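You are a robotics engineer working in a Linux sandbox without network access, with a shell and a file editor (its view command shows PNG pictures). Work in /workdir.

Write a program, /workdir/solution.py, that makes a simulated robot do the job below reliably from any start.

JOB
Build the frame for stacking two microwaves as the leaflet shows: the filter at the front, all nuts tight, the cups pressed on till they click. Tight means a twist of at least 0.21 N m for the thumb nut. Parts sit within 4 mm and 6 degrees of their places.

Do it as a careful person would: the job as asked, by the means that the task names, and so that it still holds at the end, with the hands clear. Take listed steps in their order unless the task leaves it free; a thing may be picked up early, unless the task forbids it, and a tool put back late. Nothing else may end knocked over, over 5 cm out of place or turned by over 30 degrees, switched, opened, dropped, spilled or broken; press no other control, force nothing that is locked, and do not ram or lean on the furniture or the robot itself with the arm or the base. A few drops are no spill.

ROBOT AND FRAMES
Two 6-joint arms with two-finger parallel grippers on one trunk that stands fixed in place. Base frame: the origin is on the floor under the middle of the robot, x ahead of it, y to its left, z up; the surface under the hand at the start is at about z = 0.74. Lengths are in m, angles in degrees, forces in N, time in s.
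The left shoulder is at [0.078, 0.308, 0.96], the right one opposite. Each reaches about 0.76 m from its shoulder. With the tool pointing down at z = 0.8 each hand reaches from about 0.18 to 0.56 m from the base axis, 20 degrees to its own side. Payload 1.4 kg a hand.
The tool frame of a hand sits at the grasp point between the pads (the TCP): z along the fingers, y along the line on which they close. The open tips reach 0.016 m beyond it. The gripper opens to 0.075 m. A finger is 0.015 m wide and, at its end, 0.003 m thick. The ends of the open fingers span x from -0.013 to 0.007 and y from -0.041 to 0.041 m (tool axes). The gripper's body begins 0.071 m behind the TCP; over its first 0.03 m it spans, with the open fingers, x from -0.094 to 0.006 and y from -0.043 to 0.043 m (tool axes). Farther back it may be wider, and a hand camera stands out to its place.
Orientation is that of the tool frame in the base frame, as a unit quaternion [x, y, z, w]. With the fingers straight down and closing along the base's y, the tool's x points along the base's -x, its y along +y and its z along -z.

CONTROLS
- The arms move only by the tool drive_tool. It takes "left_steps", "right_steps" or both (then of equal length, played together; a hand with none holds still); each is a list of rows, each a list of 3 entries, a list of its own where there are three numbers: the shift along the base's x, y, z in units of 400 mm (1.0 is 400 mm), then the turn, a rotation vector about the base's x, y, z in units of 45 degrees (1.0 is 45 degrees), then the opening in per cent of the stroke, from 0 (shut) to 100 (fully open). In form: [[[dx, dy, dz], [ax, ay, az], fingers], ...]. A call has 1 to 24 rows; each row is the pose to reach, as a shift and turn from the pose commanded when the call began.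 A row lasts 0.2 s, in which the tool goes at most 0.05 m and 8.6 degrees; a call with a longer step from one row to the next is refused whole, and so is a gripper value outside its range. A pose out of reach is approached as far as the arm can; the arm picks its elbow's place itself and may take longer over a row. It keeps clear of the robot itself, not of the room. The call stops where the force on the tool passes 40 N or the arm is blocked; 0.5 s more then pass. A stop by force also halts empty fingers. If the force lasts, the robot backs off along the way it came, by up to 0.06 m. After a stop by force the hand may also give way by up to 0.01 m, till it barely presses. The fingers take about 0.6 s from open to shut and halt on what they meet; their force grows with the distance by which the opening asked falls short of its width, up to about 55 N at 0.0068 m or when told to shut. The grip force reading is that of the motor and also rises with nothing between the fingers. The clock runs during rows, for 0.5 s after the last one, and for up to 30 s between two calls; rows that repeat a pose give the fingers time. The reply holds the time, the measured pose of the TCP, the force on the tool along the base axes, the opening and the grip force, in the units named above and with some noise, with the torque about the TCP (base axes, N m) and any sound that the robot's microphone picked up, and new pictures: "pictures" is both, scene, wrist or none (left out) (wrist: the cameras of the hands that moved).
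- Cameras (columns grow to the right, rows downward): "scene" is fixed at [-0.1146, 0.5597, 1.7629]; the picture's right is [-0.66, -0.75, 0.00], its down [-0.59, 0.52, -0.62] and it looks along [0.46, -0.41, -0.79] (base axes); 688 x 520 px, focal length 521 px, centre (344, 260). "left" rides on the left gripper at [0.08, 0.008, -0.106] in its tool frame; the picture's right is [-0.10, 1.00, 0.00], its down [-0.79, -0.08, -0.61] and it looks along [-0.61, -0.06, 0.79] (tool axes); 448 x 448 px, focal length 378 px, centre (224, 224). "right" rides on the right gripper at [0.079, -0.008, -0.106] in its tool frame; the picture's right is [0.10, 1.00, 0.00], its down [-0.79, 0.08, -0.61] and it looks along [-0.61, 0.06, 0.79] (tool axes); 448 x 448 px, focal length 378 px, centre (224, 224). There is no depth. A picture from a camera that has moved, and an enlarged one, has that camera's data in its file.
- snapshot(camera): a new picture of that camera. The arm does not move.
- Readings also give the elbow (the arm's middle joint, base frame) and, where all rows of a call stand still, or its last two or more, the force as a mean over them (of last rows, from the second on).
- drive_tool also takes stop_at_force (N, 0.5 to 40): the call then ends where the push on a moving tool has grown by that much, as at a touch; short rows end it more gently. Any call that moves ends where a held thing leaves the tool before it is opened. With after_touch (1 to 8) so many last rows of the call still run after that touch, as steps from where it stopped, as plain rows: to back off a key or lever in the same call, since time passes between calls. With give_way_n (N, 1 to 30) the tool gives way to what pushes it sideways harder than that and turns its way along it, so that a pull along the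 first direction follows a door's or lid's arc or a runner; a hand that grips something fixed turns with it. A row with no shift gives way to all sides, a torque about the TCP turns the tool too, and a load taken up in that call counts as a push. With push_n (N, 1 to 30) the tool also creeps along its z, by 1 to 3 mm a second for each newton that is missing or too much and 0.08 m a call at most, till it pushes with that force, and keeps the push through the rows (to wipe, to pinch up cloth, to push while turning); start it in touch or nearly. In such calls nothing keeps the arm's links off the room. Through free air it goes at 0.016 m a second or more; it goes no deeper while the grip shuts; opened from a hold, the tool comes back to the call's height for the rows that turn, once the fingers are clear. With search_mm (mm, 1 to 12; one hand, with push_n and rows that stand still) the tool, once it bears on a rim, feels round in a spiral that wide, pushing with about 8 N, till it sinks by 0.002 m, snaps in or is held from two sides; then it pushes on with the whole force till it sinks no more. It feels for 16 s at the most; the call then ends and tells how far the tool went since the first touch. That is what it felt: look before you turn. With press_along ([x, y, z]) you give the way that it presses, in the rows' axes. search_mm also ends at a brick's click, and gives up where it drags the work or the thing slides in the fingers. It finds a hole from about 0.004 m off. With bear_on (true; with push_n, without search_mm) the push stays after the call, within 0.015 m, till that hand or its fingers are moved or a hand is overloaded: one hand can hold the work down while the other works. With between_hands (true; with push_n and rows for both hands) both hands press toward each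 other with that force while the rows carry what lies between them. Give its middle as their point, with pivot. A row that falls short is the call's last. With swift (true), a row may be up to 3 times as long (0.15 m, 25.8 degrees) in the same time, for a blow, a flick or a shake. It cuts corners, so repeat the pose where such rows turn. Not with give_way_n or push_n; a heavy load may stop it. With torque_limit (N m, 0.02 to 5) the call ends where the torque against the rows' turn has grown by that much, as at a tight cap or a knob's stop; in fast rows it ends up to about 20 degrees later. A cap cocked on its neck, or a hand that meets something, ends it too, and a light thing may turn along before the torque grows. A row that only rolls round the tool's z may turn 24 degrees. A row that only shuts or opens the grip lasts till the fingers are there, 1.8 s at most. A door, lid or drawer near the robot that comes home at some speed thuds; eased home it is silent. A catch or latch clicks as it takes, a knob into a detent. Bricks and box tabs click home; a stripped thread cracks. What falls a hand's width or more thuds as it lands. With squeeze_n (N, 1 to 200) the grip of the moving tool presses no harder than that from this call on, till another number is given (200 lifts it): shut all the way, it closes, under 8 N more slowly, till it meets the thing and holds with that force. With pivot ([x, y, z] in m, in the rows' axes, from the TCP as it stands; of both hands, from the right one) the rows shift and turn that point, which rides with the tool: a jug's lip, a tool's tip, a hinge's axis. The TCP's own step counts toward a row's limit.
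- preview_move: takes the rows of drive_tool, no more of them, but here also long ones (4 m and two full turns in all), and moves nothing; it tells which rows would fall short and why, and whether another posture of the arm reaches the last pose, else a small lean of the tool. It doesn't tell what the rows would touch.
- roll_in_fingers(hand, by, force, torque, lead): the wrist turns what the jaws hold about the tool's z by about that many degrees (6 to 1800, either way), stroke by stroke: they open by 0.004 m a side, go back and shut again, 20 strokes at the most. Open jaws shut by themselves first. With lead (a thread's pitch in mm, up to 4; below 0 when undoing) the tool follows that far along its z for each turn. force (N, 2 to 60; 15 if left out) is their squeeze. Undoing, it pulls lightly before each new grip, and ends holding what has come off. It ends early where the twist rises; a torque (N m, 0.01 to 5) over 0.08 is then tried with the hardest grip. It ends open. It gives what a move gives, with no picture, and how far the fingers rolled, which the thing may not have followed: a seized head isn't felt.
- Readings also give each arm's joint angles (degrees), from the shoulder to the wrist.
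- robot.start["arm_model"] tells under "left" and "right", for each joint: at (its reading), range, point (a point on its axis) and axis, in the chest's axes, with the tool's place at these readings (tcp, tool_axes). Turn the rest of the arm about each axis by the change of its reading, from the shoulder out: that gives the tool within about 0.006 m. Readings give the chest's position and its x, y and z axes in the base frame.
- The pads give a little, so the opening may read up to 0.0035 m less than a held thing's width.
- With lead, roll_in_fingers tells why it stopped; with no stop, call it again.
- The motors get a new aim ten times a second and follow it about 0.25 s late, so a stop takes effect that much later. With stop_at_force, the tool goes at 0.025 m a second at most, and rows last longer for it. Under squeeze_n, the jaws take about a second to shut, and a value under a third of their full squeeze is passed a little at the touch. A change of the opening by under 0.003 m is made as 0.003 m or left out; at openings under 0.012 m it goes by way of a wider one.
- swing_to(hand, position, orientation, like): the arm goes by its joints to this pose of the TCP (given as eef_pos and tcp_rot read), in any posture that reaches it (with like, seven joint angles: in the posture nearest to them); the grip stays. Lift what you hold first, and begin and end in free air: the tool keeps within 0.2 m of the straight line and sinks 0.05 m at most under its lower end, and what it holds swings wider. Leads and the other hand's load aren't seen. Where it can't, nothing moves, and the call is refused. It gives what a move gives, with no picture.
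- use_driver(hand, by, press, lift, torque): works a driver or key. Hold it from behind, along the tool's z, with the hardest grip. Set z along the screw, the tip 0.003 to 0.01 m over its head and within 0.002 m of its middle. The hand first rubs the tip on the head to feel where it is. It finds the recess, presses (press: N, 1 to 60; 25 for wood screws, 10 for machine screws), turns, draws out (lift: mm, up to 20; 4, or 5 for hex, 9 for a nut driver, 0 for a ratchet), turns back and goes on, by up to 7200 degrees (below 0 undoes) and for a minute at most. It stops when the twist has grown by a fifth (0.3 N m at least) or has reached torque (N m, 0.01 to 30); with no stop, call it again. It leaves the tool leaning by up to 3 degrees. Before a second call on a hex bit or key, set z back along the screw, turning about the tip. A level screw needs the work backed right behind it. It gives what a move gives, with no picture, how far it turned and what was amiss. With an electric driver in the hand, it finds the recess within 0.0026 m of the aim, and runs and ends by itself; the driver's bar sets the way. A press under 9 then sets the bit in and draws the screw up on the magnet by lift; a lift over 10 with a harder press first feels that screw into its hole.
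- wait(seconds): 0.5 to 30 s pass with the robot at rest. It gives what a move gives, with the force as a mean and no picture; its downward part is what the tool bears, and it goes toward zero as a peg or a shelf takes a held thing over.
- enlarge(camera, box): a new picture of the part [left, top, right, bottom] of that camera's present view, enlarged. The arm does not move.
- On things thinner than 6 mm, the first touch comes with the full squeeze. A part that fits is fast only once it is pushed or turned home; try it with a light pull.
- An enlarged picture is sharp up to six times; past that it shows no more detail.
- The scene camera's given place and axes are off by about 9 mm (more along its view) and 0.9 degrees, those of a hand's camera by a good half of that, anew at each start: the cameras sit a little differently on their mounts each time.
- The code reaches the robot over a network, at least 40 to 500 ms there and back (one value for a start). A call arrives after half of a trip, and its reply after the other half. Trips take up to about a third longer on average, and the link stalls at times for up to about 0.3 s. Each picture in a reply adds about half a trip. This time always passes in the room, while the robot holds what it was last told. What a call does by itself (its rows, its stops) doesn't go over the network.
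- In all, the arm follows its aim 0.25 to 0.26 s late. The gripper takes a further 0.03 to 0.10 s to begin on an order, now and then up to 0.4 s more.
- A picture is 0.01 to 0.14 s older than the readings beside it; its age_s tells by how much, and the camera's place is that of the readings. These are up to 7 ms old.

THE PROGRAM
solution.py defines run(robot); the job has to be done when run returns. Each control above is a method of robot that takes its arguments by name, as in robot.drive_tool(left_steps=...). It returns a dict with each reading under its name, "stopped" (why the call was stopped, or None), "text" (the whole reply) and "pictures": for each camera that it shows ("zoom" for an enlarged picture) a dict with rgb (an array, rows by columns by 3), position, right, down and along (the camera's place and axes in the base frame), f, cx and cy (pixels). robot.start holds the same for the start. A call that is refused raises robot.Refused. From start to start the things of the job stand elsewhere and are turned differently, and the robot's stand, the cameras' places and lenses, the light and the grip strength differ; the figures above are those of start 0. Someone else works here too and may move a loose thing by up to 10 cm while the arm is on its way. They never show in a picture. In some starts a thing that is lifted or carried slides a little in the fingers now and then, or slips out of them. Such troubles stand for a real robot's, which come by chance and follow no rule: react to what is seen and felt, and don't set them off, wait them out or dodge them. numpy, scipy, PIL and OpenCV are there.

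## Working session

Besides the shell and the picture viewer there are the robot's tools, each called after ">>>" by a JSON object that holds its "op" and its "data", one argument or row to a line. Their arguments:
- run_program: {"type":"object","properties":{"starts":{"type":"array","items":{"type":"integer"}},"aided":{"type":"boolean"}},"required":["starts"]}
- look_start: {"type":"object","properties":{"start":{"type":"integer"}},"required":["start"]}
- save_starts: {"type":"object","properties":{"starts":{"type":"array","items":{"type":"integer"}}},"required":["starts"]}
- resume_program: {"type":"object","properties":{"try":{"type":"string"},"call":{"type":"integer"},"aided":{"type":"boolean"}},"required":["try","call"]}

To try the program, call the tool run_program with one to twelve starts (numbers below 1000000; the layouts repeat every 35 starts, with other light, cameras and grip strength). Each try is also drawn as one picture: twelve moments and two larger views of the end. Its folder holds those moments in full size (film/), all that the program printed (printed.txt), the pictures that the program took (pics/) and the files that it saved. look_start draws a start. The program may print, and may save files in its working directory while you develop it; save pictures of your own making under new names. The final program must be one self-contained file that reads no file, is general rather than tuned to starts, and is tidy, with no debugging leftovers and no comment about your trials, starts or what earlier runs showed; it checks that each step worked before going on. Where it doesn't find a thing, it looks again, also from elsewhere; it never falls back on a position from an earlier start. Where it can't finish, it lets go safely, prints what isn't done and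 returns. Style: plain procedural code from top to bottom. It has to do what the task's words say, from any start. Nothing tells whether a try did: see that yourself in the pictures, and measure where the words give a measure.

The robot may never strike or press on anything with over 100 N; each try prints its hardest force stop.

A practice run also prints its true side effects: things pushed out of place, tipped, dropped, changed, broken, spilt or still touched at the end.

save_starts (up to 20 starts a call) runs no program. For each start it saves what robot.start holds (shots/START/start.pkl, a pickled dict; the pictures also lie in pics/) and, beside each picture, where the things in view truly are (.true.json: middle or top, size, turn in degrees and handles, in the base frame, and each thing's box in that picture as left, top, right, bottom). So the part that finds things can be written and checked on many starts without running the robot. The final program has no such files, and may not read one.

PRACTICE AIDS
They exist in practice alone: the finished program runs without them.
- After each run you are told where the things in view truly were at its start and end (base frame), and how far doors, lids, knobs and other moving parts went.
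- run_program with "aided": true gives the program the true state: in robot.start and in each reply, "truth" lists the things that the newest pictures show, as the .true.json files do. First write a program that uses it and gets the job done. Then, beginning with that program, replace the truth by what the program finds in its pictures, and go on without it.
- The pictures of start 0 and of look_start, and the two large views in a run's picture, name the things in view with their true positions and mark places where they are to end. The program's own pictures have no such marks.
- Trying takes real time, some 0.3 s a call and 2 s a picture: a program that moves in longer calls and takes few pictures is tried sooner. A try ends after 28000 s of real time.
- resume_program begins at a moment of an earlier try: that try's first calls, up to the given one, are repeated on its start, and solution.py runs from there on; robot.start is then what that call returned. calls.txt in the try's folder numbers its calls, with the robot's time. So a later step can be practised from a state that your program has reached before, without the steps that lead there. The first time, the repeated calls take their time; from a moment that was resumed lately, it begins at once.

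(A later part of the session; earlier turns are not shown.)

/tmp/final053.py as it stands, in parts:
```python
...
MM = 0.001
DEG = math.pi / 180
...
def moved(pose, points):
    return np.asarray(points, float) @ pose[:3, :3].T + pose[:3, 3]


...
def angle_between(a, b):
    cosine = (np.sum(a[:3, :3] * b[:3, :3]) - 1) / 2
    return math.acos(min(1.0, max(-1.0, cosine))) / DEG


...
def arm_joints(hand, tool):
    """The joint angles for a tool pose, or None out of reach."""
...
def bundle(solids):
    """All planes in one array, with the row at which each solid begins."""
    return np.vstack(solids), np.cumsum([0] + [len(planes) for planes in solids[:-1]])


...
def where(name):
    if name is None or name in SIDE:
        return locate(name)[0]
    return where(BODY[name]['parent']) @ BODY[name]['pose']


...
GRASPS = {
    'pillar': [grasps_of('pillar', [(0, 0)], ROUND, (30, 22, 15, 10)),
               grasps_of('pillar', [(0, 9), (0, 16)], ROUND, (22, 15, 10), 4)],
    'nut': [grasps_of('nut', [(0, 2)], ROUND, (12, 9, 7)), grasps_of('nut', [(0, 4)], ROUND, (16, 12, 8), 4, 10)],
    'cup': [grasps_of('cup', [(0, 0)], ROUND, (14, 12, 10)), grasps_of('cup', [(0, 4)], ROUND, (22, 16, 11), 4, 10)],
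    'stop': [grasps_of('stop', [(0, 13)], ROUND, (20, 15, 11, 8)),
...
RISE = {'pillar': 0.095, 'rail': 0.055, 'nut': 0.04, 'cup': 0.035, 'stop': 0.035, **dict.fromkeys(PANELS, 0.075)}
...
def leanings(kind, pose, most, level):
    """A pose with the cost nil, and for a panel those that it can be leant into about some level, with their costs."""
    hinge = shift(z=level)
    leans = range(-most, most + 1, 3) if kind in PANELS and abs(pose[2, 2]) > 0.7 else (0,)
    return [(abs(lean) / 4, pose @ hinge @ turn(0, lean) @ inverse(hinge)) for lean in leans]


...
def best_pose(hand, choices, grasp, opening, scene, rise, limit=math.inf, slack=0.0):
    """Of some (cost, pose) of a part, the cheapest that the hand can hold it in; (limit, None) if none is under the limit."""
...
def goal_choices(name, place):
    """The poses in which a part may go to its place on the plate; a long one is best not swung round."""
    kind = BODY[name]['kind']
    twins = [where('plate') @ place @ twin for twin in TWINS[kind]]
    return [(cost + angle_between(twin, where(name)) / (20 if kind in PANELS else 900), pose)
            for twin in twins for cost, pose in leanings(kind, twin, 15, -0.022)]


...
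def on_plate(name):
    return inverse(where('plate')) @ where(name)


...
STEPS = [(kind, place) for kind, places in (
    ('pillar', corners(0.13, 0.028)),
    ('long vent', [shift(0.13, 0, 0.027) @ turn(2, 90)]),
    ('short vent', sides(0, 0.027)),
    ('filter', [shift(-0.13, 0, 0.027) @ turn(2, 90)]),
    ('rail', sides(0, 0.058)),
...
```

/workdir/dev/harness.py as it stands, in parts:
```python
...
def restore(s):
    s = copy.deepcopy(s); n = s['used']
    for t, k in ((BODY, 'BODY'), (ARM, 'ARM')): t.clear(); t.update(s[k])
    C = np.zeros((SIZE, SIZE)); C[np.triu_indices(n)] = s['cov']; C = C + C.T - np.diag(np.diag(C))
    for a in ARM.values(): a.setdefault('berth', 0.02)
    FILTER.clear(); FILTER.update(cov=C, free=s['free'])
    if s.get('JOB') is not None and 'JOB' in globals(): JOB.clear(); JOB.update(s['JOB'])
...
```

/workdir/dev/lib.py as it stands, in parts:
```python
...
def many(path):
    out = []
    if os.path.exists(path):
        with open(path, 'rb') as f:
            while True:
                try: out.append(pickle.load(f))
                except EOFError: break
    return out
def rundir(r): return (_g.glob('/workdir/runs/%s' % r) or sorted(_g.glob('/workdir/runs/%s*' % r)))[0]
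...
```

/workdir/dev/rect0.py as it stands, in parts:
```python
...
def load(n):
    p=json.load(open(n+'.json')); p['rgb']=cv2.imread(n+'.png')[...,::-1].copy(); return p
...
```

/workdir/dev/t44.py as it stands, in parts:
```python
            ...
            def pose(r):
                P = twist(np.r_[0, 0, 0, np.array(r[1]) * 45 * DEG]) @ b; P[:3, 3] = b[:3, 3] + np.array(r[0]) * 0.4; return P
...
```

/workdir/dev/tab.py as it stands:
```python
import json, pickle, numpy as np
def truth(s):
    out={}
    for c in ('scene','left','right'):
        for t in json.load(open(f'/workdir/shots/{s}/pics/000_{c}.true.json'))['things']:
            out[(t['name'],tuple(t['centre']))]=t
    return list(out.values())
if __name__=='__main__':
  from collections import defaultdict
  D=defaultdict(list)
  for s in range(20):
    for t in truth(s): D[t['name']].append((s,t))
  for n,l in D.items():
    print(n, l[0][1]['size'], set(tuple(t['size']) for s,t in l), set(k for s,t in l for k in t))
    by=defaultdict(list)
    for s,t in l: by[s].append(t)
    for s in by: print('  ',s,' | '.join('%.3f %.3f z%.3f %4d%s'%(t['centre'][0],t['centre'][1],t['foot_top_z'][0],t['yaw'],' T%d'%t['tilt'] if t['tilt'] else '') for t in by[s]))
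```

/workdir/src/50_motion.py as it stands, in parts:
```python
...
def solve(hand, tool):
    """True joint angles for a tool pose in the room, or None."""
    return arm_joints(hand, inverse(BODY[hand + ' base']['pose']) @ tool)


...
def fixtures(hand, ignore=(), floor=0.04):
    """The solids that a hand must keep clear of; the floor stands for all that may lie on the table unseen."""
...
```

```bash
cd /workdir; python3 - <<'E'
exec(open('/workdir/dev/lib.py').read())
for run,n,hand in (('053_start29',734,'right'),('053_start47',623,'right'),('052_start35',523,'left')):
    cs={c['n']:c for c in many(rundir(run)+'/calls.pkl')}
    c=cs[n]; 
    if n==734: print(c.keys())
    args=c.get('arguments') or c.get('args')
    before=c['arms'][hand]['command']
    print(run,'stopped at',c['arms'][hand]['q'].round())
    if args:
        for i,row in enumerate(args[hand+'_steps']):
            P=before.copy(); P[:3,3]+=np.array(row[0])*0.4; P[:3,:3]=Rotation.from_rotvec(np.array(row[1])*45*DEG).as_matrix()@before[:3,:3]
            print('  ',i+1,arm_joints(hand,P).round(), (moved(P,(0,0,0.016))/MM).round())
E
sed -n '/^def error_terms/,/^def /p' src/30_filter.py
```

```text
dict_keys(['n', 't', 'control', 'args', 'text', 'arms'])
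053_start29 stopped at [ 23.  41.  95.   1. 105.  13.]
   1 [ 30.  64.  48.  57. 136.  73.] [ 578. -121.  809.]
   2 [ 30.  59.  58.  48. 135.  67.] [ 578. -117.  815.]
   3 [ 29.  55.  64.  40. 133.  61.] [ 580. -123.  815.]
   4 [ 28.  51.  73.  30. 130.  52.] [ 580. -123.  815.]
   5 [ 27.  47.  81.  19. 125.  41.] [ 580. -123.  814.]
   6 [ 26.  44.  89.   9. 118.  29.] [ 580. -122.  813.]
   7 [ 22.  41.  96.  -0. 104.  12.] [ 581. -122.  812.]
   8 [18. 40. 97. -2. 85. -8.] [ 582. -121.  810.]
   9 [ 14.  44.  89.   7.  68. -26.] [ 582. -121.  803.]
   10 [ 12.  48.  81.  19.  59. -40.] [ 581. -120.  802.]
   11 [ 11.  52.  73.  29.  54. -51.] [ 580. -120.  802.]
   12 [ 10.  56.  65.  39.  51. -60.] [ 579. -120.  802.]
   13 [ 10.  59.  58.  46.  50. -66.] [ 578. -120.  802.]
   14 [ 10.  63.  50.  55.  48. -72.] [ 577. -120.  802.]
   15 [ 10.  63.  50.  55.  48. -72.] [ 577. -120.  802.]
053_start47 stopped at [17. 53. 74. 14. 95.  6.]
   1 [ 23.  65.  48.  40. 124.  43.] [ 632. -138.  800.]
   2 [ 22.  59.  59.  30. 119.  34.] [ 633. -141.  804.]
   3 [ 21.  56.  66.  22. 113.  26.] [ 633. -141.  803.]
   4 [18. 52. 74. 13. 99. 10.] [ 633. -139.  802.]
   5 [ 13.  54.  73.  14.  79. -10.] [ 631. -138.  795.]
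   6 [ 11.  57.  65.  22.  66. -25.] [ 631. -137.  797.]
   7 [  9.  61.  57.  31.  59. -35.] [ 630. -136.  799.]
   8 [  9.  61.  57.  31.  59. -35.] [ 630. -136.  799.]
052_start35 stopped at [ 4. 40. 96. -3. 85. -6.]
   1 [ -5.  64.  48.  53.  44. -75.] [622. 243. 813.]
   2 [ -4.  58.  58.  43.  46. -68.] [622. 239. 819.]
   3 [ -3.  55.  65.  36.  48. -61.] [621. 239. 820.]
   4 [ -3.  51.  73.  26.  51. -53.] [621. 240. 820.]
   5 [ -2.  47.  82.  15.  56. -42.] [620. 240. 821.]
   6 [ -0.  43.  89.   5.  63. -30.] [620. 239. 822.]
   7 [  4.  40.  96.  -4.  79. -11.] [620. 239. 822.]
   8 [  9.  42.  95.  -3. 100.  10.] [620. 239. 814.]
   9 [ 12.  45.  88.   7. 114.  27.] [620. 238. 812.]
   10 [ 14.  48.  80.  17. 122.  39.] [619. 238. 811.]
   11 [ 15.  52.  71.  28. 127.  50.] [619. 238. 810.]
   12 [ 15.  57.  63.  37. 130.  59.] [619. 238. 809.]
   13 [ 16.  60.  56.  45. 131.  65.] [618. 238. 808.]
   14 [ 16.  64.  47.  54. 132.  71.] [618. 238. 807.]
   15 [ 16.  64.  47.  54. 132.  71.] [618. 238. 807.]
def error_terms(hand, q):
    """How zero offsets, flex, backlash, the shortfall of a stretched arm and wander add to the joint readings."""
    torques, each = weight_torques(hand, q, weight_of(hand)), np.eye(6)
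    backlash = np.c_[each[3] * math.tanh(torques[3] / 0.3), each[0] * ARM[hand]['swung']]
    shortfall = np.array([0, -0.488, 1, -0.512, 0, 0]) / math.tan(np.clip(q[2] - 13.8, 17, 90) * DEG) ** 2
    return np.c_[each, np.diag(torques)[:, 1:5], backlash, shortfall, each]


def joint_errors(hand, q):
```

```bash
cd /workdir; cat > dev/t63.py <<'E'
import sys, time
exec(open('/workdir/dev/lib.py').read())
restore(pickle.load(open(_g.glob('/workdir/runs/053_start20/ck/0260*')[0], 'rb'))['state'])
name='long vent 1'; kind,place=STEPS[4]; pose=where(name); hand='left'
print((on_plate(name)[:3,3]/MM).round())
scene = bundle(fixtures(hand, [name], 0.008)); starts=leanings(kind,pose,48,0.014); ends=goal_choices(name,place)
rows=[]
for cost,width,opening,grasp in GRASPS[kind][0]:
    if (pose@grasp)[2,2]>-0.2: continue
    a,s=best_pose(hand,starts,grasp,opening,scene,0.05)
    b,e=best_pose(hand,ends,grasp,width+0.008,scene,RISE[kind])
    b2,e2=best_pose(hand,ends,grasp,width+0.008,scene,RISE[kind],slack=1.0)
    if s is not None or e2 is not None: print('tilt in part %.0f'%(math.atan2(grasp[0,2],-grasp[2,2])/DEG), grasp[1,1].round(), (grasp[:3,3]/MM).round(), '%.1f %.1f %.1f'%(a,b,b2), s is not None and round(angle_between(s,pose)), e2 is not None and (solve(hand,e2@grasp).round(), round(math.acos(abs(e2[2,2]))/DEG)))
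E
python3 dev/t63.py; grep -h "grasp long vent" runs/053_start*/log.txt runs/052_start*/log.txt| grep -v None | awk '{print $7,$8,$9,$10,$12,$13}' | sort -n | tail -12
```

```text
[224. 119.  30.]
tilt in part -30 1.0 [ 3.  0. 19.] 16.3 inf inf 45 False
tilt in part -22 1.0 [ 2.  0. 18.] 15.3 inf inf 42 False
tilt in part -7 1.0 [ 1.  0. 23.] 13.5 inf inf 42 False
tilt in part 0 1.0 [-0.  0. 18.] 13.6 inf inf 45 False
tilt in part 0 1.0 [-0.  0. 23.] 13.1 inf inf 45 False
tilt in part 8 1.0 [-1.  0. 18.] 14.0 inf inf 48 False
tilt in part 8 1.0 [-1.  0. 23.] 13.8 inf inf 48 False
tilt in part -15 -1.0 [ 1. -0. 18.] 14.4 inf inf 48 False
tilt in part -15 -1.0 [ 2. -0. 23.] 13.9 inf inf 48 False
tilt in part -23 -1.0 [ 2. -0. 18.] 13.2 inf inf 45 False
tilt in part -23 -1.0 [ 4. -0. 23.] 13.0 inf inf 45 False
tilt in part -30 -1.0 [ 3. -0. 19.] 12.7 inf inf 42 False
tilt in part -30 -1.0 [ 5. -0. 23.] 12.4 inf inf 42 False
tilt in part -38 -1.0 [ 4. -0. 19.] 12.6 inf inf 42 False
tilt in part -38 -1.0 [ 7. -0. 23.] 12.5 inf inf 42 False
22 7.4 ('left', 'steep 3, 'lean
22 7.4 ('left', 'steep 3, 'lean
22 7.5 ('left', 'steep 3, 'lean
22 7.6 ('left', 'steep 3, 'lean
22 7.6 ('left', 'steep 3, 'lean
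22 8.1 ('left', 'steep 3, 'lean
22 8.4 ('left', 'steep 3, 'lean
22 8.6 ('right', 'steep 3, 'lean
22 8.9 ('left', 'steep 3, 'lean
22 8.9 ('right', 'steep 3, 'lean
22 9.2 ('left', 'steep 3, 'lean
22 9.8 ('left', 'steep 3, 'lean
```

```bash
cd /workdir; ls; wc -l src/*; cat dev/ed.py
```

```text
dev
m.png
m2.png
pics
runs
shots
solution.py
src
start0
   165 src/10_geometry.py
   189 src/20_shapes.py
   219 src/30_filter.py
   271 src/40_vision.py
   222 src/45_discover.py
   355 src/50_motion.py
   131 src/60_survey.py
   157 src/70_grasps.py
   332 src/80_handling.py
   429 src/85_fitting.py
    95 src/87_nuts.py
    17 src/88_cups.py
   151 src/90_job.py
  2733 total
def sub(path, old, new):
    path = '/workdir/src/' + path if '/' not in path else path
    s = open(path).read(); assert s.count(old) == 1, (path, old, s.count(old)); open(path, 'w').write(s.replace(old, new))
def swap(path, name, new):
    """Replaces a whole top-level function."""
    import re
    path = '/workdir/src/' + path; s = open(path).read()
    m = re.search(r'^def %s\(.*?(?=^\S|\Z)' % name, s[:], re.S | re.M)
    a = s.index('def %s(' % name); m = re.search(r'\n\n\n(?=\S)|\n*\Z', s[a:])
    open(path, 'w').write(s[:a] + new.strip('\n') + s[a + m.start():] if new else s[:a] + s[a + m.end():])
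```

```bash
cd /workdir; cat src/50_motion*; cat src/88_cups*
```

```text
# ---------------------------------------------------------------- moving the arms

FRICTION = np.array([0.3, 0.6, 0.5, 0.35, 0.35, 0.3])  # by how much each joint trails its command
STIFFNESS = np.array([80, 80, 80, 10, 10, 10]) * DEG
LEVER = np.array([0.5, 0.5, 0.4, 0.28, 0.22, 0.15]) * DEG
OWN_BODY = bundle(ROBOT_SOLIDS)
PARK = np.array([-35.0, -15, 95, 75, 90, 0])
UP = np.array([0, 0, 1.0])
RETREAT = 0.015
LIFT = shift(z=RETREAT)
SOUNDS = []
MISSED = {}  # kind: where a part was when it fell, or where it was looked for in vain


class Setback(Exception):
    """A step did not work out."""


def lost(name, how):
    """Gives up a part that is not where it should be; the setback to raise."""
    kind = BODY[name]['kind']
    MISSED[kind] = where(name)
    if BODY[name]['parent'] in SIDE:
        ARM[BODY[name]['parent']]['held'] = None
    forget(name)
    return Setback('a %s %s' % (kind, how))


def call(robot, control, **arguments):
    try:
        reply = getattr(robot, control)(**arguments)
    except robot.Refused as refusal:
        raise Setback('%s was refused: %s' % (control, refusal))
    if 'left_eef_pos' in reply:
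        take_readings(reply)
    SOUNDS.extend(line for line in reply['text'].splitlines() if line.startswith('heard'))
    dbg_call(control, arguments, reply)  #dbg
    return reply


def send(robot, hand, poses, hold=0, pictures='none', **options):
    """Plays commanded tool poses, with the hand's present grip."""
    arm, poses = ARM[hand], list(poses) + [poses[-1]] * hold
    for first in range(0, len(poses), 24):
        before, some = arm['command'], poses[first:first + 24]
        options[hand + '_steps'] = [[((pose[:3, 3] - before[:3, 3]) / 0.4).tolist(),
                                     (untwist(pose @ inverse(before))[3:] / (45 * DEG)).tolist(), arm['grip']] for pose in some]
        reply = call(robot, 'drive_tool', pictures=pictures, **options)
        arm['command'] = some[-1]
        if reply['stopped'] or 'out of reach' in reply['text']:
            arm.update(command=arm['read'], synced=False)
            if 'other arm' in reply['text']:
                ARM[OTHER[hand]]['berth'] = min(0.04, ARM[OTHER[hand]]['berth'] + 0.005)
            break
    if arm['held'] and 'left the tool' in (reply['stopped'] or ''):
        send(robot, hand, [arm['command']], 2)
        if BODY[arm['held']]['kind'] not in COLOUR or arm['opening'] > 9 * MM:
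            raise Setback('a %s has turned in the fingers' % BODY[arm['held']]['kind'])
        raise lost(arm['held'], 'slipped out of the fingers')
    if arm['held'] and arm['opening'] < 1.2 * MM:
        raise lost(arm['held'], 'slipped out of the fingers')
    return reply


def snapshot(robot, hand):
    """A picture by a hand's camera, with fresh readings, taken at rest."""
    return make_view(send(robot, hand, [ARM[hand]['command']], pictures='wrist')['pictures'][hand], hand + ' camera')


def synchronise(robot, hand):
    """Makes the commanded pose known again after a stop; the tool must be in free air."""
    arm = ARM[hand]
    if not arm['synced']:
        arm['synced'] = True
        call(robot, 'swing_to', hand=hand, position=arm['command'][:3, 3].tolist(),
             orientation=Rotation.from_matrix(arm['command'][:3, :3]).as_quat().tolist())


def solve(hand, tool):
    """True joint angles for a tool pose in the room, or None."""
    return arm_joints(hand, inverse(BODY[hand + ' base']['pose']) @ tool)


def as_read(hand, q):
    read = q
    for _ in range(4):
        read = q - joint_errors(hand, read)
    return read


def joint_room(hand, q):
    """Degrees left to the nearest joint limit."""
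    if q is None:
        return -99.0
    q = q - ARM[hand]['terms'][:6]
    return min((q - USABLE_LOW).min(), (HIGH - q).min())


def leaflet_zone():
    """Where the leaflet may stand: behind the plate, but not where a small part is known to be."""
    spots = [(inverse(where('plate')) @ where(name))[:2, 3] for kind in COLOUR for name in loose(kind)]
    cuts = [(0, np.sign(y), 0, 0.06 - abs(y)) if abs(y) > 0.16 else (-1, 0, 0, x + 0.045) for x, y in spots if x > 0.25]
    return placed(np.vstack([LEAFLET_SOLID, *cuts]), where('plate'))


def fixtures(hand, ignore=(), floor=0.04):
    """The solids that a hand must keep clear of; the floor stands for all that may lie on the table unseen."""
    solids = [placed(TABLE_SOLID, shift(z=floor)), leaflet_zone()] + ROBOT_SOLIDS
    for name in things():
        if name not in ignore and BODY[name]['parent'] != hand:
            solids += body_solids(name)
    return solids


def obstacles(hand):
    """The fixtures and the other arm, with the room that it needs to lower what it holds."""
    other = ARM[OTHER[hand]]
    solids = arm_solids(OTHER[hand], other['berth'])
    if other['held']:
        drop = np.clip(where(other['held'])[2, 3] - TABLE - 0.03, 0, 0.08)
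        solids += [placed(planes, shift(z=-drop)) for planes in solids]
    return bundle(fixtures(hand) + solids)


def tool_balls(opening, load=None):
    """Balls that fill the gripper, and the load (kind, pose in the tool frame) if there is one."""
    finger = FINGER_BALLS + (0, opening / 2, 0, 0)
    racks = [(x, s * (opening / 2 + 0.015), -0.066, 0.012) for x in (-0.085, -0.05, -0.012) for s in (1, -1)]
    balls = [finger, finger * (1, -1, 1, 1), racks, TOOL_BALLS]
    if load:
        own = SHAPE[load[0]]['balls']
        balls.append(np.c_[moved(load[1], own[:, :3]), own[:, 3]])
    return np.vstack(balls)


def load_of(hand):
    held = ARM[hand]['held']
    return held and (BODY[held]['kind'], BODY[held]['pose'])


def gap(scene, centres, radii):
    planes, starts = scene
    depths = np.maximum.reduceat(planes[:, :3] @ centres.T + planes[:, 3:], starts, axis=0)
    return (depths.min(axis=0) - radii).min()


def clearance(hand, q, scene, balls):
    """The room round an arm, or what is left of the margin that its controller keeps from the robot's body."""
    frames = true_frames(hand, q)
    parts = [(frames[6], balls), (frames[2], LINK_BALLS[2]), (frames[3], LINK_BALLS[3])]
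    room = gap(scene, np.vstack([moved(frame, own[:, :3]) for frame, own in parts]),
               np.concatenate([own[:, 3] for _, own in parts]))
    if frames[6, 0, 3] > 0.38 or room < 0:
        return room
    read = arm_frames(hand, q - joint_errors(hand, q))[6]
    return min(room, gap(OWN_BODY, moved(read, balls[:, :3]), balls[:, 3]) - ARM[hand]['margin'])


def travel(a, b):
    """Roughly how far some part of the arm goes between two postures, in metres."""
    return np.linalg.norm((b - a) * LEVER)


def plan(hand, goal, margin=0.025):
    """Postures by way of which the arm gets to the goal with room to spare, or None."""
    scene, balls = obstacles(hand), tool_balls(max(ARM[hand]['opening'], ARM[hand]['grip'] * 0.75 * MM), load_of(hand))
    start = true_joints(hand)
    ends = [(q, clearance(hand, q, scene, balls) - MM) for q in (start, goal)]

    def free(a, b):
        for share in RANDOM.permutation(np.linspace(0, 1, int(travel(a, b) / 0.015) + 2)):
            q = a + (b - a) * share
            if clearance(hand, q, scene, balls) < min([margin] + [room + 0.1 * travel(q, end) for end, room in ends]):
                return False
        return True

    if free(start, goal):
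        return [goal]
    for scatter in (6, 12, 20, 35):
        ways = []
        for _ in range(60):
            offset = (RANDOM.normal(size=6) * (0.5, 0.7, 0.7, 1, 0.5, 0.5) - (0, 0.7, 0.3, 0, 0, 0)) * scatter
            shares = RANDOM.uniform(0, 1, 1) if RANDOM.random() < 0.4 else RANDOM.uniform(0, 0.2, 2) * (1, -1) + (0, 1)
            ways.append([start] + [np.clip(start + (goal - start) * share + offset, USABLE_LOW + 5, HIGH - 5)
                                   for share in shares] + [goal])
        for way in sorted(ways, key=lambda way: sum(map(travel, way[:-1], way[1:]))):
            if all(map(free, way[:-1], way[1:])):
                return way[1:]
    return None


def rows_to(hand, before, after, pace):
    """Commanded poses from one commanded posture to another, at a share of the top speed."""
    count = 1
    while True:
        poses = [arm_frames(hand, before + (after - before) * i / count)[6] for i in range(count + 1)]
        worst = max(max(np.linalg.norm(a[:3, 3] - b[:3, 3]) / 0.048, angle_between(a, b) / 8.3)
                    for a, b in zip(poses[:-1], poses[1:])) / pace
        if worst <= 1:
            return poses[1:]
        count = int(math.ceil(count * worst))


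def sag(hand, q):
    """What has to be added to the joints' commands to bear the load."""
    return (weight_torques(hand, q) - weight_torques(hand, q, weight_of(hand))) / STIFFNESS


def bearing(hand, point, force):
    """What has to be added to the joints' commands for a point of the tool to bear on something with a force."""
    frames = true_frames(hand, true_joints(hand))
    return np.r_[force, np.cross(moved(frames[6], point), force)] @ joint_twists(hand, frames) / STIFFNESS


def commands(hand, postures, pace, extras=None):
    """Commanded poses that lead the arm through true postures, ahead of it by what its joints trail and by some extras."""
    arm = ARM[hand]
    postures = [as_read(hand, q) for q in [solve(hand, where(hand))] + postures]
    before, poses = arm_joints(hand, arm['command']), []
    ahead, turned = before - postures[0] - sag(hand, postures[0]), postures[0]
    for q, extra in zip(postures[1:], extras or [0.0] * len(postures)):
        moving = np.abs(q - turned) * LEVER > 0.15 * MM
        ahead = np.where(moving, np.sign(q - turned) * FRICTION, ahead)
        turned = np.where(moving, q, turned)
        after = np.clip(q + ahead + sag(hand, q) + extra, LOW, HIGH)
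        poses += rows_to(hand, before, after, pace)
        before = after
    return poses


def go(robot, hand, q):
    """Goes to a posture through free air; False if there is no way."""
    way, load = plan(hand, q), load_of(hand)
    if not way:
        return False
    synchronise(robot, hand)
    reply = send(robot, hand, commands(hand, way, 0.4 if load and load[0] not in COLOUR else 1.0), 1)
    if reply['stopped']:
        raise Setback('the %s arm was stopped on its way' % hand)
    return 'other arm' not in reply['text']


def park(robot, hand):
    if travel(true_joints(hand), PARK) > 0.05:
        go(robot, hand, PARK)


def line(start, goal, step):
    """Poses along the straight way to a goal."""
    count = int(max(np.linalg.norm(goal[:3, 3] - start[:3, 3]), angle_between(start, goal) * 0.004) / step) + 1
    return [between(start, goal, (i + 1) / count) for i in range(count)]


def postures_for(hand, tools):
    postures = [solve(hand, tool) for tool in tools]
    if min(joint_room(hand, q) for q in postures) < -2:
        raise Setback('a pose is out of reach')
    return postures


def glide(robot, hand, goal, step=0.02, hold=1):
    """Takes the tool along a straight line; the other hand makes way if need be."""
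    for _ in range(2):
        reply = send(robot, hand, commands(hand, postures_for(hand, line(where(hand), goal, step)), 1.0), hold)
        if 'other arm' not in reply['text'] or ARM[OTHER[hand]]['held']:
            return
        park(robot, OTHER[hand])


def miss(hand, goal, points):
    """How far some points of the tool are from where the goal has them."""
    return moved(where(hand), points) - moved(goal, points)


def backed(command, back, distance):
    """A command moved by a distance along a retreat, which is given as a motion of the room."""
    return between(command, back @ command, distance / RETREAT)


def sink(robot, hand, depth, back=LIFT):
    """Lowers the command slowly, or moves it against another retreat."""
    steps = np.linspace(0, depth, min(5, int(abs(depth) / MM) + 1) + int(abs(depth) / 0.008) + 1)[1:]
    send(robot, hand, [backed(ARM[hand]['command'], back, -step) for step in steps], 1)


def come_in(robot, hand, command, back=LIFT):
    """Goes to a command by way of a short retreat, so that the joints' friction always acts alike."""
    way = [backed(command, back, away * MM) for away in (15, 15, 11, 7, 4, 2, 0)]
    send(robot, hand, line(ARM[hand]['command'], way[0], 0.01) + way[1:], 1)


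def hover(robot, hand, goal, points, near, tries=4, back=LIFT, askew=1.5):
    """Brings some points of the tool to their goals, correcting the command by what the readings show."""
    centre = moved(goal, np.mean(points, axis=0))
    for attempt in range(tries):
        off = miss(hand, goal, points)
        dbg_hover(hand, goal, off)  #dbg
        if max(np.linalg.norm(off * (1, 1, 0.3), axis=1).max() / near, angle_between(where(hand), goal) / askew) < 1 + attempt / 5:
            return
        error = untwist(shift(*-centre) @ where(hand) @ inverse(goal) @ shift(*centre))
        gain = 0.9 if np.abs(off).max() > 5 * MM else np.array([0.65, 0.65, 0.45, 0.5, 0.5, 0.5])
        come_in(robot, hand, about(centre, *np.split(-gain * error, 2)) @ ARM[hand]['command'], back)


def press(robot, hand, point, force, brief=False):
    """Sets the joints' commands off their readings so that a point of the tool bears with a force, from now on or briefly."""
    arm = ARM[hand]
    before = arm_joints(hand, arm['command'])
    after = np.clip(arm_joints(hand, arm['read']) + bearing(hand, point, force) + sag(hand, arm['q']), LOW, HIGH)
    rows = rows_to(hand, before, after, min(0.45 if brief else 0.3, travel(before, after) * 8 + 0.01))
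    if brief:
        rows += rows[-1:] * 3 + rows_to(hand, after, before, 1.0)
    return send(robot, hand, rows, 1)


def relax(robot, hand):
    """Takes the push out of an arm that touches something."""
    press(robot, hand, (0, 0, 0), np.zeros(3))


def want_opening(hand, opening):
    """Sets the opening that the next rows ask for."""
    ARM[hand]['grip'] = float(np.clip(opening / 0.075 * 100, 0, 100))


def set_grip(robot, hand, opening, hold=0, **options):
    want_opening(hand, opening)
    return send(robot, hand, [ARM[hand]['command']], hold, **options)


def viewing_pose(hand, target, distance, attitude):
    """The tool pose with this attitude that shows the target above the fingers in the picture."""
    ray = np.array([0, -0.2, 1]) / math.hypot(0.2, 1)
    offset = moved(attitude @ BODY[hand + ' camera']['pose'], ray * distance)
    return shift(*(np.array(target) - offset)) @ attitude


def look(robot, hand, target, distance, yaw, tilt, side=0.0, name=None):
    """A picture of a point, from the reachable place most like the one asked for that shows it, and a panel from aside."""
    scene, balls = obstacles(hand), tool_balls(ARM[hand]['opening'], load_of(hand))
    screens = ROBOT_SOLIDS + arm_solids(OTHER[hand]) + [
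        planes for other in things() if other not in (name, ARM[hand]['held']) for planes in body_solids(other)]
    changes = block(range(-120, 121, 15), range(-48, 49, 8), (0, -0.15, 0.15, 0.3, 0.6, 1.0))
    for more_yaw, more_tilt, farther in changes[np.argsort(np.sum((changes / (30, 12, 0.15)) ** 2, axis=1))]:
        tool = viewing_pose(hand, target, distance * (1 + farther), pointing(yaw + more_yaw, tilt + more_tilt, side))
        eye, q = (tool @ BODY[hand + ' camera']['pose'])[:3, 3], solve(hand, tool)
        if name and BODY[name]['kind'] in PANELS and abs((eye - target) @ where(name)[:3, 1]) < 0.42 * np.linalg.norm(eye - target):
            continue
        if joint_room(hand, q) < 4 or clearance(hand, q, scene, balls) < 0.025:
            continue
        if not hidden(eye, np.array([target], float), screens, 0.025)[0] and go(robot, hand, q):
            return snapshot(robot, hand)
    return None


# ---------------------------------------------------------------- pressing a cup on

def press_on(robot, hand, name, place):
    """Presses a cup that stands on its peg, with the fingertips in its hollow, harder and harder till it clicks."""
    tool = touch(robot, hand, name, (0, 0, 1.5 * MM))
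    SOUNDS.clear()
    for force in (5, 10, 18, 21, 24, 27, 30, 33):
        reply = press(robot, hand, SHUT_TIP, -force * UP, force > 10)
        dbg_log('press', force, (miss(hand, tool, SHUT_TIP) / MM).round(1), ARM[hand]['force'])  #dbg
        if SOUNDS or reply['stopped'] or np.abs(miss(hand, tool, SHUT_TIP)).max() > 9 * MM:
            break
    relax(robot, hand)
    withdraw(robot, hand, 0.05)
    if not any(word in sound for sound in SOUNDS for word in ('snap', 'click')):
        raise Setback('a cup does not click')
```

```bash
cd /workdir; cat src/87_nuts*; cat src/90_job*
```

```text
# ---------------------------------------------------------------- running a nut down

PITCH = 1.25 * MM
NUT_OPENING = 0.05
BENT = 48  # an elbow that reads less is too nearly straight for a stroke
STROKE_STEP = np.array([8, 8, 8, 12, 21, 21])  # the most that each joint turns in a row


def on_nut(centre, yaw, tilt):
    """The tool pose that pinches the rim of an upright nut."""
    return shift(*centre) @ shift(z=2.5 * MM) @ pointing(yaw, tilt) @ shift(3 * MM, 0, 5 * MM - FINGERTIP)


def plan_strokes(hand, name, centre):
    """The tilt of the tool, and the first and last yaw, of the longest clockwise stroke round a nut."""
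    scene, balls = bundle(fixtures(hand, [name], 0.0)), tool_balls(NUT_OPENING)
    facing = math.atan2(centre[1] - 0.3 * SIDE[hand], centre[0] - 0.06) / DEG
    best = (0, 0, [])
    for tilt in range(0, 46, 5):
        yaws = []
        for yaw in facing + np.arange(120, -121, -7.5):
            low, high = (solve(hand, on_nut(centre + (0, 0, z), yaw, tilt)) for z in (0, 0.015))
            free = (min(joint_room(hand, low), joint_room(hand, high)) > 5 and as_read(hand, low)[2] > BENT
                    and clearance(hand, low, scene, balls) > 0)
            yaws = yaws + [yaw] if free else []
            spare = max(0, len(yaws) - 23)
            some = yaws[spare // 2:][:23]
            best = max(best, (len(some) + 0.01 * spare - abs(tilt - 15) / 8, tilt, some))
    _, tilt, yaws = best
    if len(yaws) < 7:
        raise Setback('a nut is out of reach')
    return tilt, yaws[0], yaws[-1]


def stroke(robot, hand, centre, tilt, start, stop, opening, **options):
    """Sets the grip, then swings the tool round a nut from one yaw to another."""
    want_opening(hand, opening)
    postures = postures_for(hand, [on_nut(centre, yaw, tilt) for yaw in np.linspace(start, stop, 61)])
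    rows = np.cumsum(np.abs(np.diff(postures, axis=0) / STROKE_STEP).max(axis=1))
    marks = np.linspace(0, rows[-1], int(rows[-1]) + 2)[1:]
    postures = [postures[np.argmin(np.abs(rows - mark)) + 1] for mark in marks]
    if send(robot, hand, [ARM[hand]['command']] + commands(hand, postures, 3.0), 1, swift=True, **options)['stopped']:
        raise Setback('the hand is stopped at a nut')


def twist_home(robot, hand, centre, tilt, start, stop, idle):
    """Turns a nut on in small steps with a firm grip; gives whether it is then tight, and the yaw reached."""
    set_grip(robot, hand, 0, 1, squeeze_n=42)
    twists = [0.0]
    for yaw in np.arange(start - 4, max(stop, start - 60), -4):
        send(robot, hand, commands(hand, postures_for(hand, [on_nut(centre, yaw, tilt)]), 1.0), 2)
        twists.append(ARM[hand]['twist'] - idle)
        if twists[-1] > 0.37 or min(twists[-2:]) > 0.3:
            break
    dbg_log('twists', '%.2f' % idle, np.round(twists, 2), ARM[hand]['opening'] / MM, ARM[hand]['squeeze'])  #dbg
    return ARM[hand]['opening'] > 0.02 and (twists[-1] > 0.37 or sorted(twists)[-2] > 0.28), yaw


def tighten(robot, hand, name, place):
    """Runs a nut down its thread, with a grip so light that it slips at the seat, and then twists it tight."""
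    seat = (where('plate') @ place)[:3, 3]
    tilt, start, stop = plan_strokes(hand, name, seat)
    dbg_log('strokes', tilt, start - stop)  #dbg
    advance = PITCH * (start - stop) / 360
    height, trim, idle = offsets(name, place)[0, 2], np.zeros(3), []
    want_opening(hand, NUT_OPENING)
    move(robot, hand, on_nut(seat + (0, 0, 0.03), start, tilt))
    glide(robot, hand, on_nut(seat + (0, 0, height + 2 * MM), start, tilt), 0.005)
    for number in range(int(0.02 / advance)):
        if number % 5 == 0:
            view = snapshot(robot, hand)
            register(view)
            if track(view, name, [spread(0.3, 0.3, 3, 1, 1, 0)]) and abs(offsets(name, place)[0, 2] - height) > 2.2 * MM:
                height = offsets(name, place)[0, 2]
            seat = (where('plate') @ place)[:3, 3]
        centre = seat + (0, 0, max(height, 0))
        off = miss(hand, on_nut(centre, start, tilt), (0, 0, FINGERTIP))
        trim = np.clip(trim - 0.4 * off * (number > 0), -6 * MM, 6 * MM)
        if np.abs(off).max() > 3 * MM:
            hover(robot, hand, on_nut(centre, start, tilt), [(0, 0, FINGERTIP)], 1.5 * MM, 2)
        stroke(robot, hand, centre - (0, 0, 1.5 * MM), tilt, start, stop, 0, squeeze_n=12)
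        dbg_log('stroke', number, '%.1f' % (height / MM), (off / MM).round(1), '%.1f' % (ARM[hand]['opening'] / MM), ARM[hand]['squeeze'], ARM[hand]['twist'], ARM[hand]['force'])  #dbg
        idle.append(ARM[hand]['twist'])
        height -= advance
        stroke(robot, hand, centre + trim - (0, 0, advance * (height > 0)), tilt, stop, start, NUT_OPENING)
        if height < -0.4 * MM:
            tight, yaw = twist_home(robot, hand, seat, tilt, start, stop, np.clip(np.median(idle), 0, 0.15))
            relax(robot, hand)
            stroke(robot, hand, seat + trim, tilt, yaw, start, NUT_OPENING)
            if tight:
                return withdraw(robot, hand, 0.04)
    withdraw(robot, hand, 0.04)
    raise Setback('a nut does not get tight')


# ---------------------------------------------------------------- the job

def corners(x, z):
    return [shift(s * x, y, z) for y in (0.23, -0.23) for s in (1, -1)]


def sides(x, z):
    return [shift(x, y, z) for y in (0.23, -0.23)]


# The leaflet's steps, with the places in the plate's frame; its x axis points away from the front.
STEPS = [(kind, place) for kind, places in (
    ('pillar', corners(0.13, 0.028)),
    ('long vent', [shift(0.13, 0, 0.027) @ turn(2, 90)]),
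    ('short vent', sides(0, 0.027)),
    ('filter', [shift(-0.13, 0, 0.027) @ turn(2, 90)]),
    ('rail', sides(0, 0.058)),
    ('nut', corners(0.13, 0.07075)),
    ('cup', corners(0.18, 0.0725)),
    ('stop', sides(0.21675, 0.0785)),
) for place in places]
# How far over its place a part rests before it is made fast, and what makes it fast.
FASTENING = {'nut': (7.3 * MM, tighten), 'cup': (MM, press_on)}


def holder():
    return next((hand for hand in SIDE if ARM[hand]['held']), None)


def put_on(robot, kind, place):
    """Fetches a part of a kind and brings it to rest at a place on the plate; gives its name."""
    for _ in range(4):
        if not holder():
            name = find(robot, kind, place)
            if is_engaged(name, place):
                attach(name, 'plate')
                with contextlib.suppress(Setback):
                    confirm(robot, None, name, place)
                    return name
            pick(robot, name, place, hands_for(place))
        hand = holder()
        name = ARM[hand]['held']
        end = reachable_end(hand, goal_choices(name, place))
        if kind in PANELS and (end is None or angle_between(BODY[name]['pose'], ARM[hand]['planned']) > 12):
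            straighten(robot, hand, place)
            end = reachable_end(hand, goal_choices(name, place))
        if end is not None:
            return (fit_small if kind in COLOUR else fit_long)(robot, hand, place, end)
        if kind not in PANELS:
            set_down(robot, hand, place)
    raise Setback('a %s cannot be taken so that it fits' % kind)


def back_off(robot):
    """Frees the empty hands from whatever they may touch."""
    for hand, arm in ARM.items():
        if not arm['held'] and clearance(hand, true_joints(hand), obstacles(hand), tool_balls(arm['opening'])) < 0:
            with contextlib.suppress(Setback):
                relax(robot, hand)
                if arm['grip'] == 0 and arm['opening'] > 2 * MM:
                    set_grip(robot, hand, arm['opening'] + 0.012, 1)
                withdraw(robot, hand, 0.05)


def install(robot, kind, place):
    """Does one step of the leaflet, beginning anew after a setback, and with a new grasp after three with the same."""
    proud, fasten = FASTENING.get(kind, (0.0, None))
    name, in_hand = None, 0
    for tries_left in range(11, -1, -1):
        try:
            if in_hand == 3 and kind not in PANELS:
                set_down(robot, holder(), place)
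            name = name or put_on(robot, kind, place @ shift(z=proud))
            if fasten:
                hand = hands_for(place)[0]
                fasten(robot, hand, name, place)
                loosen(name, spread(0.3, 0.3, 1, 1, 1, 0))
                accept(name, place, check_seat(robot, hand, name, place))
            return
        except Setback as setback:
            dbg_log('SETBACK', setback)  #dbg
            dbg_setback()  #dbg
            back_off(robot)
            loosen('plate', spread(1, 1, 0.3, 0.05, 0.05, 0.15))
            name = name if name in built() else None
            in_hand = in_hand % 3 + 1 if holder() else 0
            if not tries_left:
                raise setback


def bring_stop_near(robot, place):
    """Moves a stop onto the plate if the finished frame would leave no way to take and fit it; True if there is one."""
    frame = [placed(planes, where('plate') @ spot) for kind, spot in STEPS if kind != 'stop'
             for planes in SHAPE[kind]['solids']]
    for _ in range(6):
        try:
            if not holder():
                name = find(robot, 'stop', place)
                if choose_grasp(name, hands_for(place), goal_choices(name, place), frame):
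                    return True
                pick(robot, name, place, SIDE, relay=True)
            set_down(robot, holder(), place)
        except Setback as setback:
            dbg_log('SETBACK', setback)  #dbg
            back_off(robot)
            if 'out of reach' in str(setback) and not holder():
                break
    return False


def get_bearings(robot):
    """Calibrates on the plate and finds the parts, beginning anew after a setback."""
    for tries_left in range(2, -1, -1):
        try:
            calibrate(robot)
            return survey(robot)
        except Setback as setback:
            dbg_log('SETBACK', setback)  #dbg
            reset_filter(robot.start)
            if not tries_left:
                raise setback


def run(robot):
    start_filter(robot.start)
    left, awkward = list(STEPS), [place for kind, place in STEPS if kind == 'stop']
    JOB.update(left=left, awkward=awkward); was = resumed(robot); left, awkward = JOB.setdefault('left', STEPS[len(JOB.get('parts', ())):]), JOB['awkward']  #dbg
    try:
        get_bearings(robot)
        while left:
            kind, place = left[0]
            checkpoint(robot, '%d %s' % (len(STEPS) - len(left) + 1, kind))  #dbg
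            if len(STEPS) - len(left) in (0, 5, 7, 8, 9):
                awkward[:] = [spot for spot in awkward if not bring_stop_near(robot, spot)]
            install(robot, kind, place)
            left.pop(0)
        print('The frame is built.')
        log('ALL DONE')  #dbg
    except Setback as setback:
        print('Stopped because %s. Not fitted: %s.' % (setback, ', '.join(kind for kind, _ in left)))
        log('FAILED', setback)  #dbg
        with contextlib.suppress(Setback):
            if holder():
                set_down(robot, holder(), left[0][1])
    except Exception:  #dbg
        log('FAILED', traceback.format_exc())  #dbg
    for hand in SIDE:
        with contextlib.suppress(Setback):
            park(robot, hand)
```

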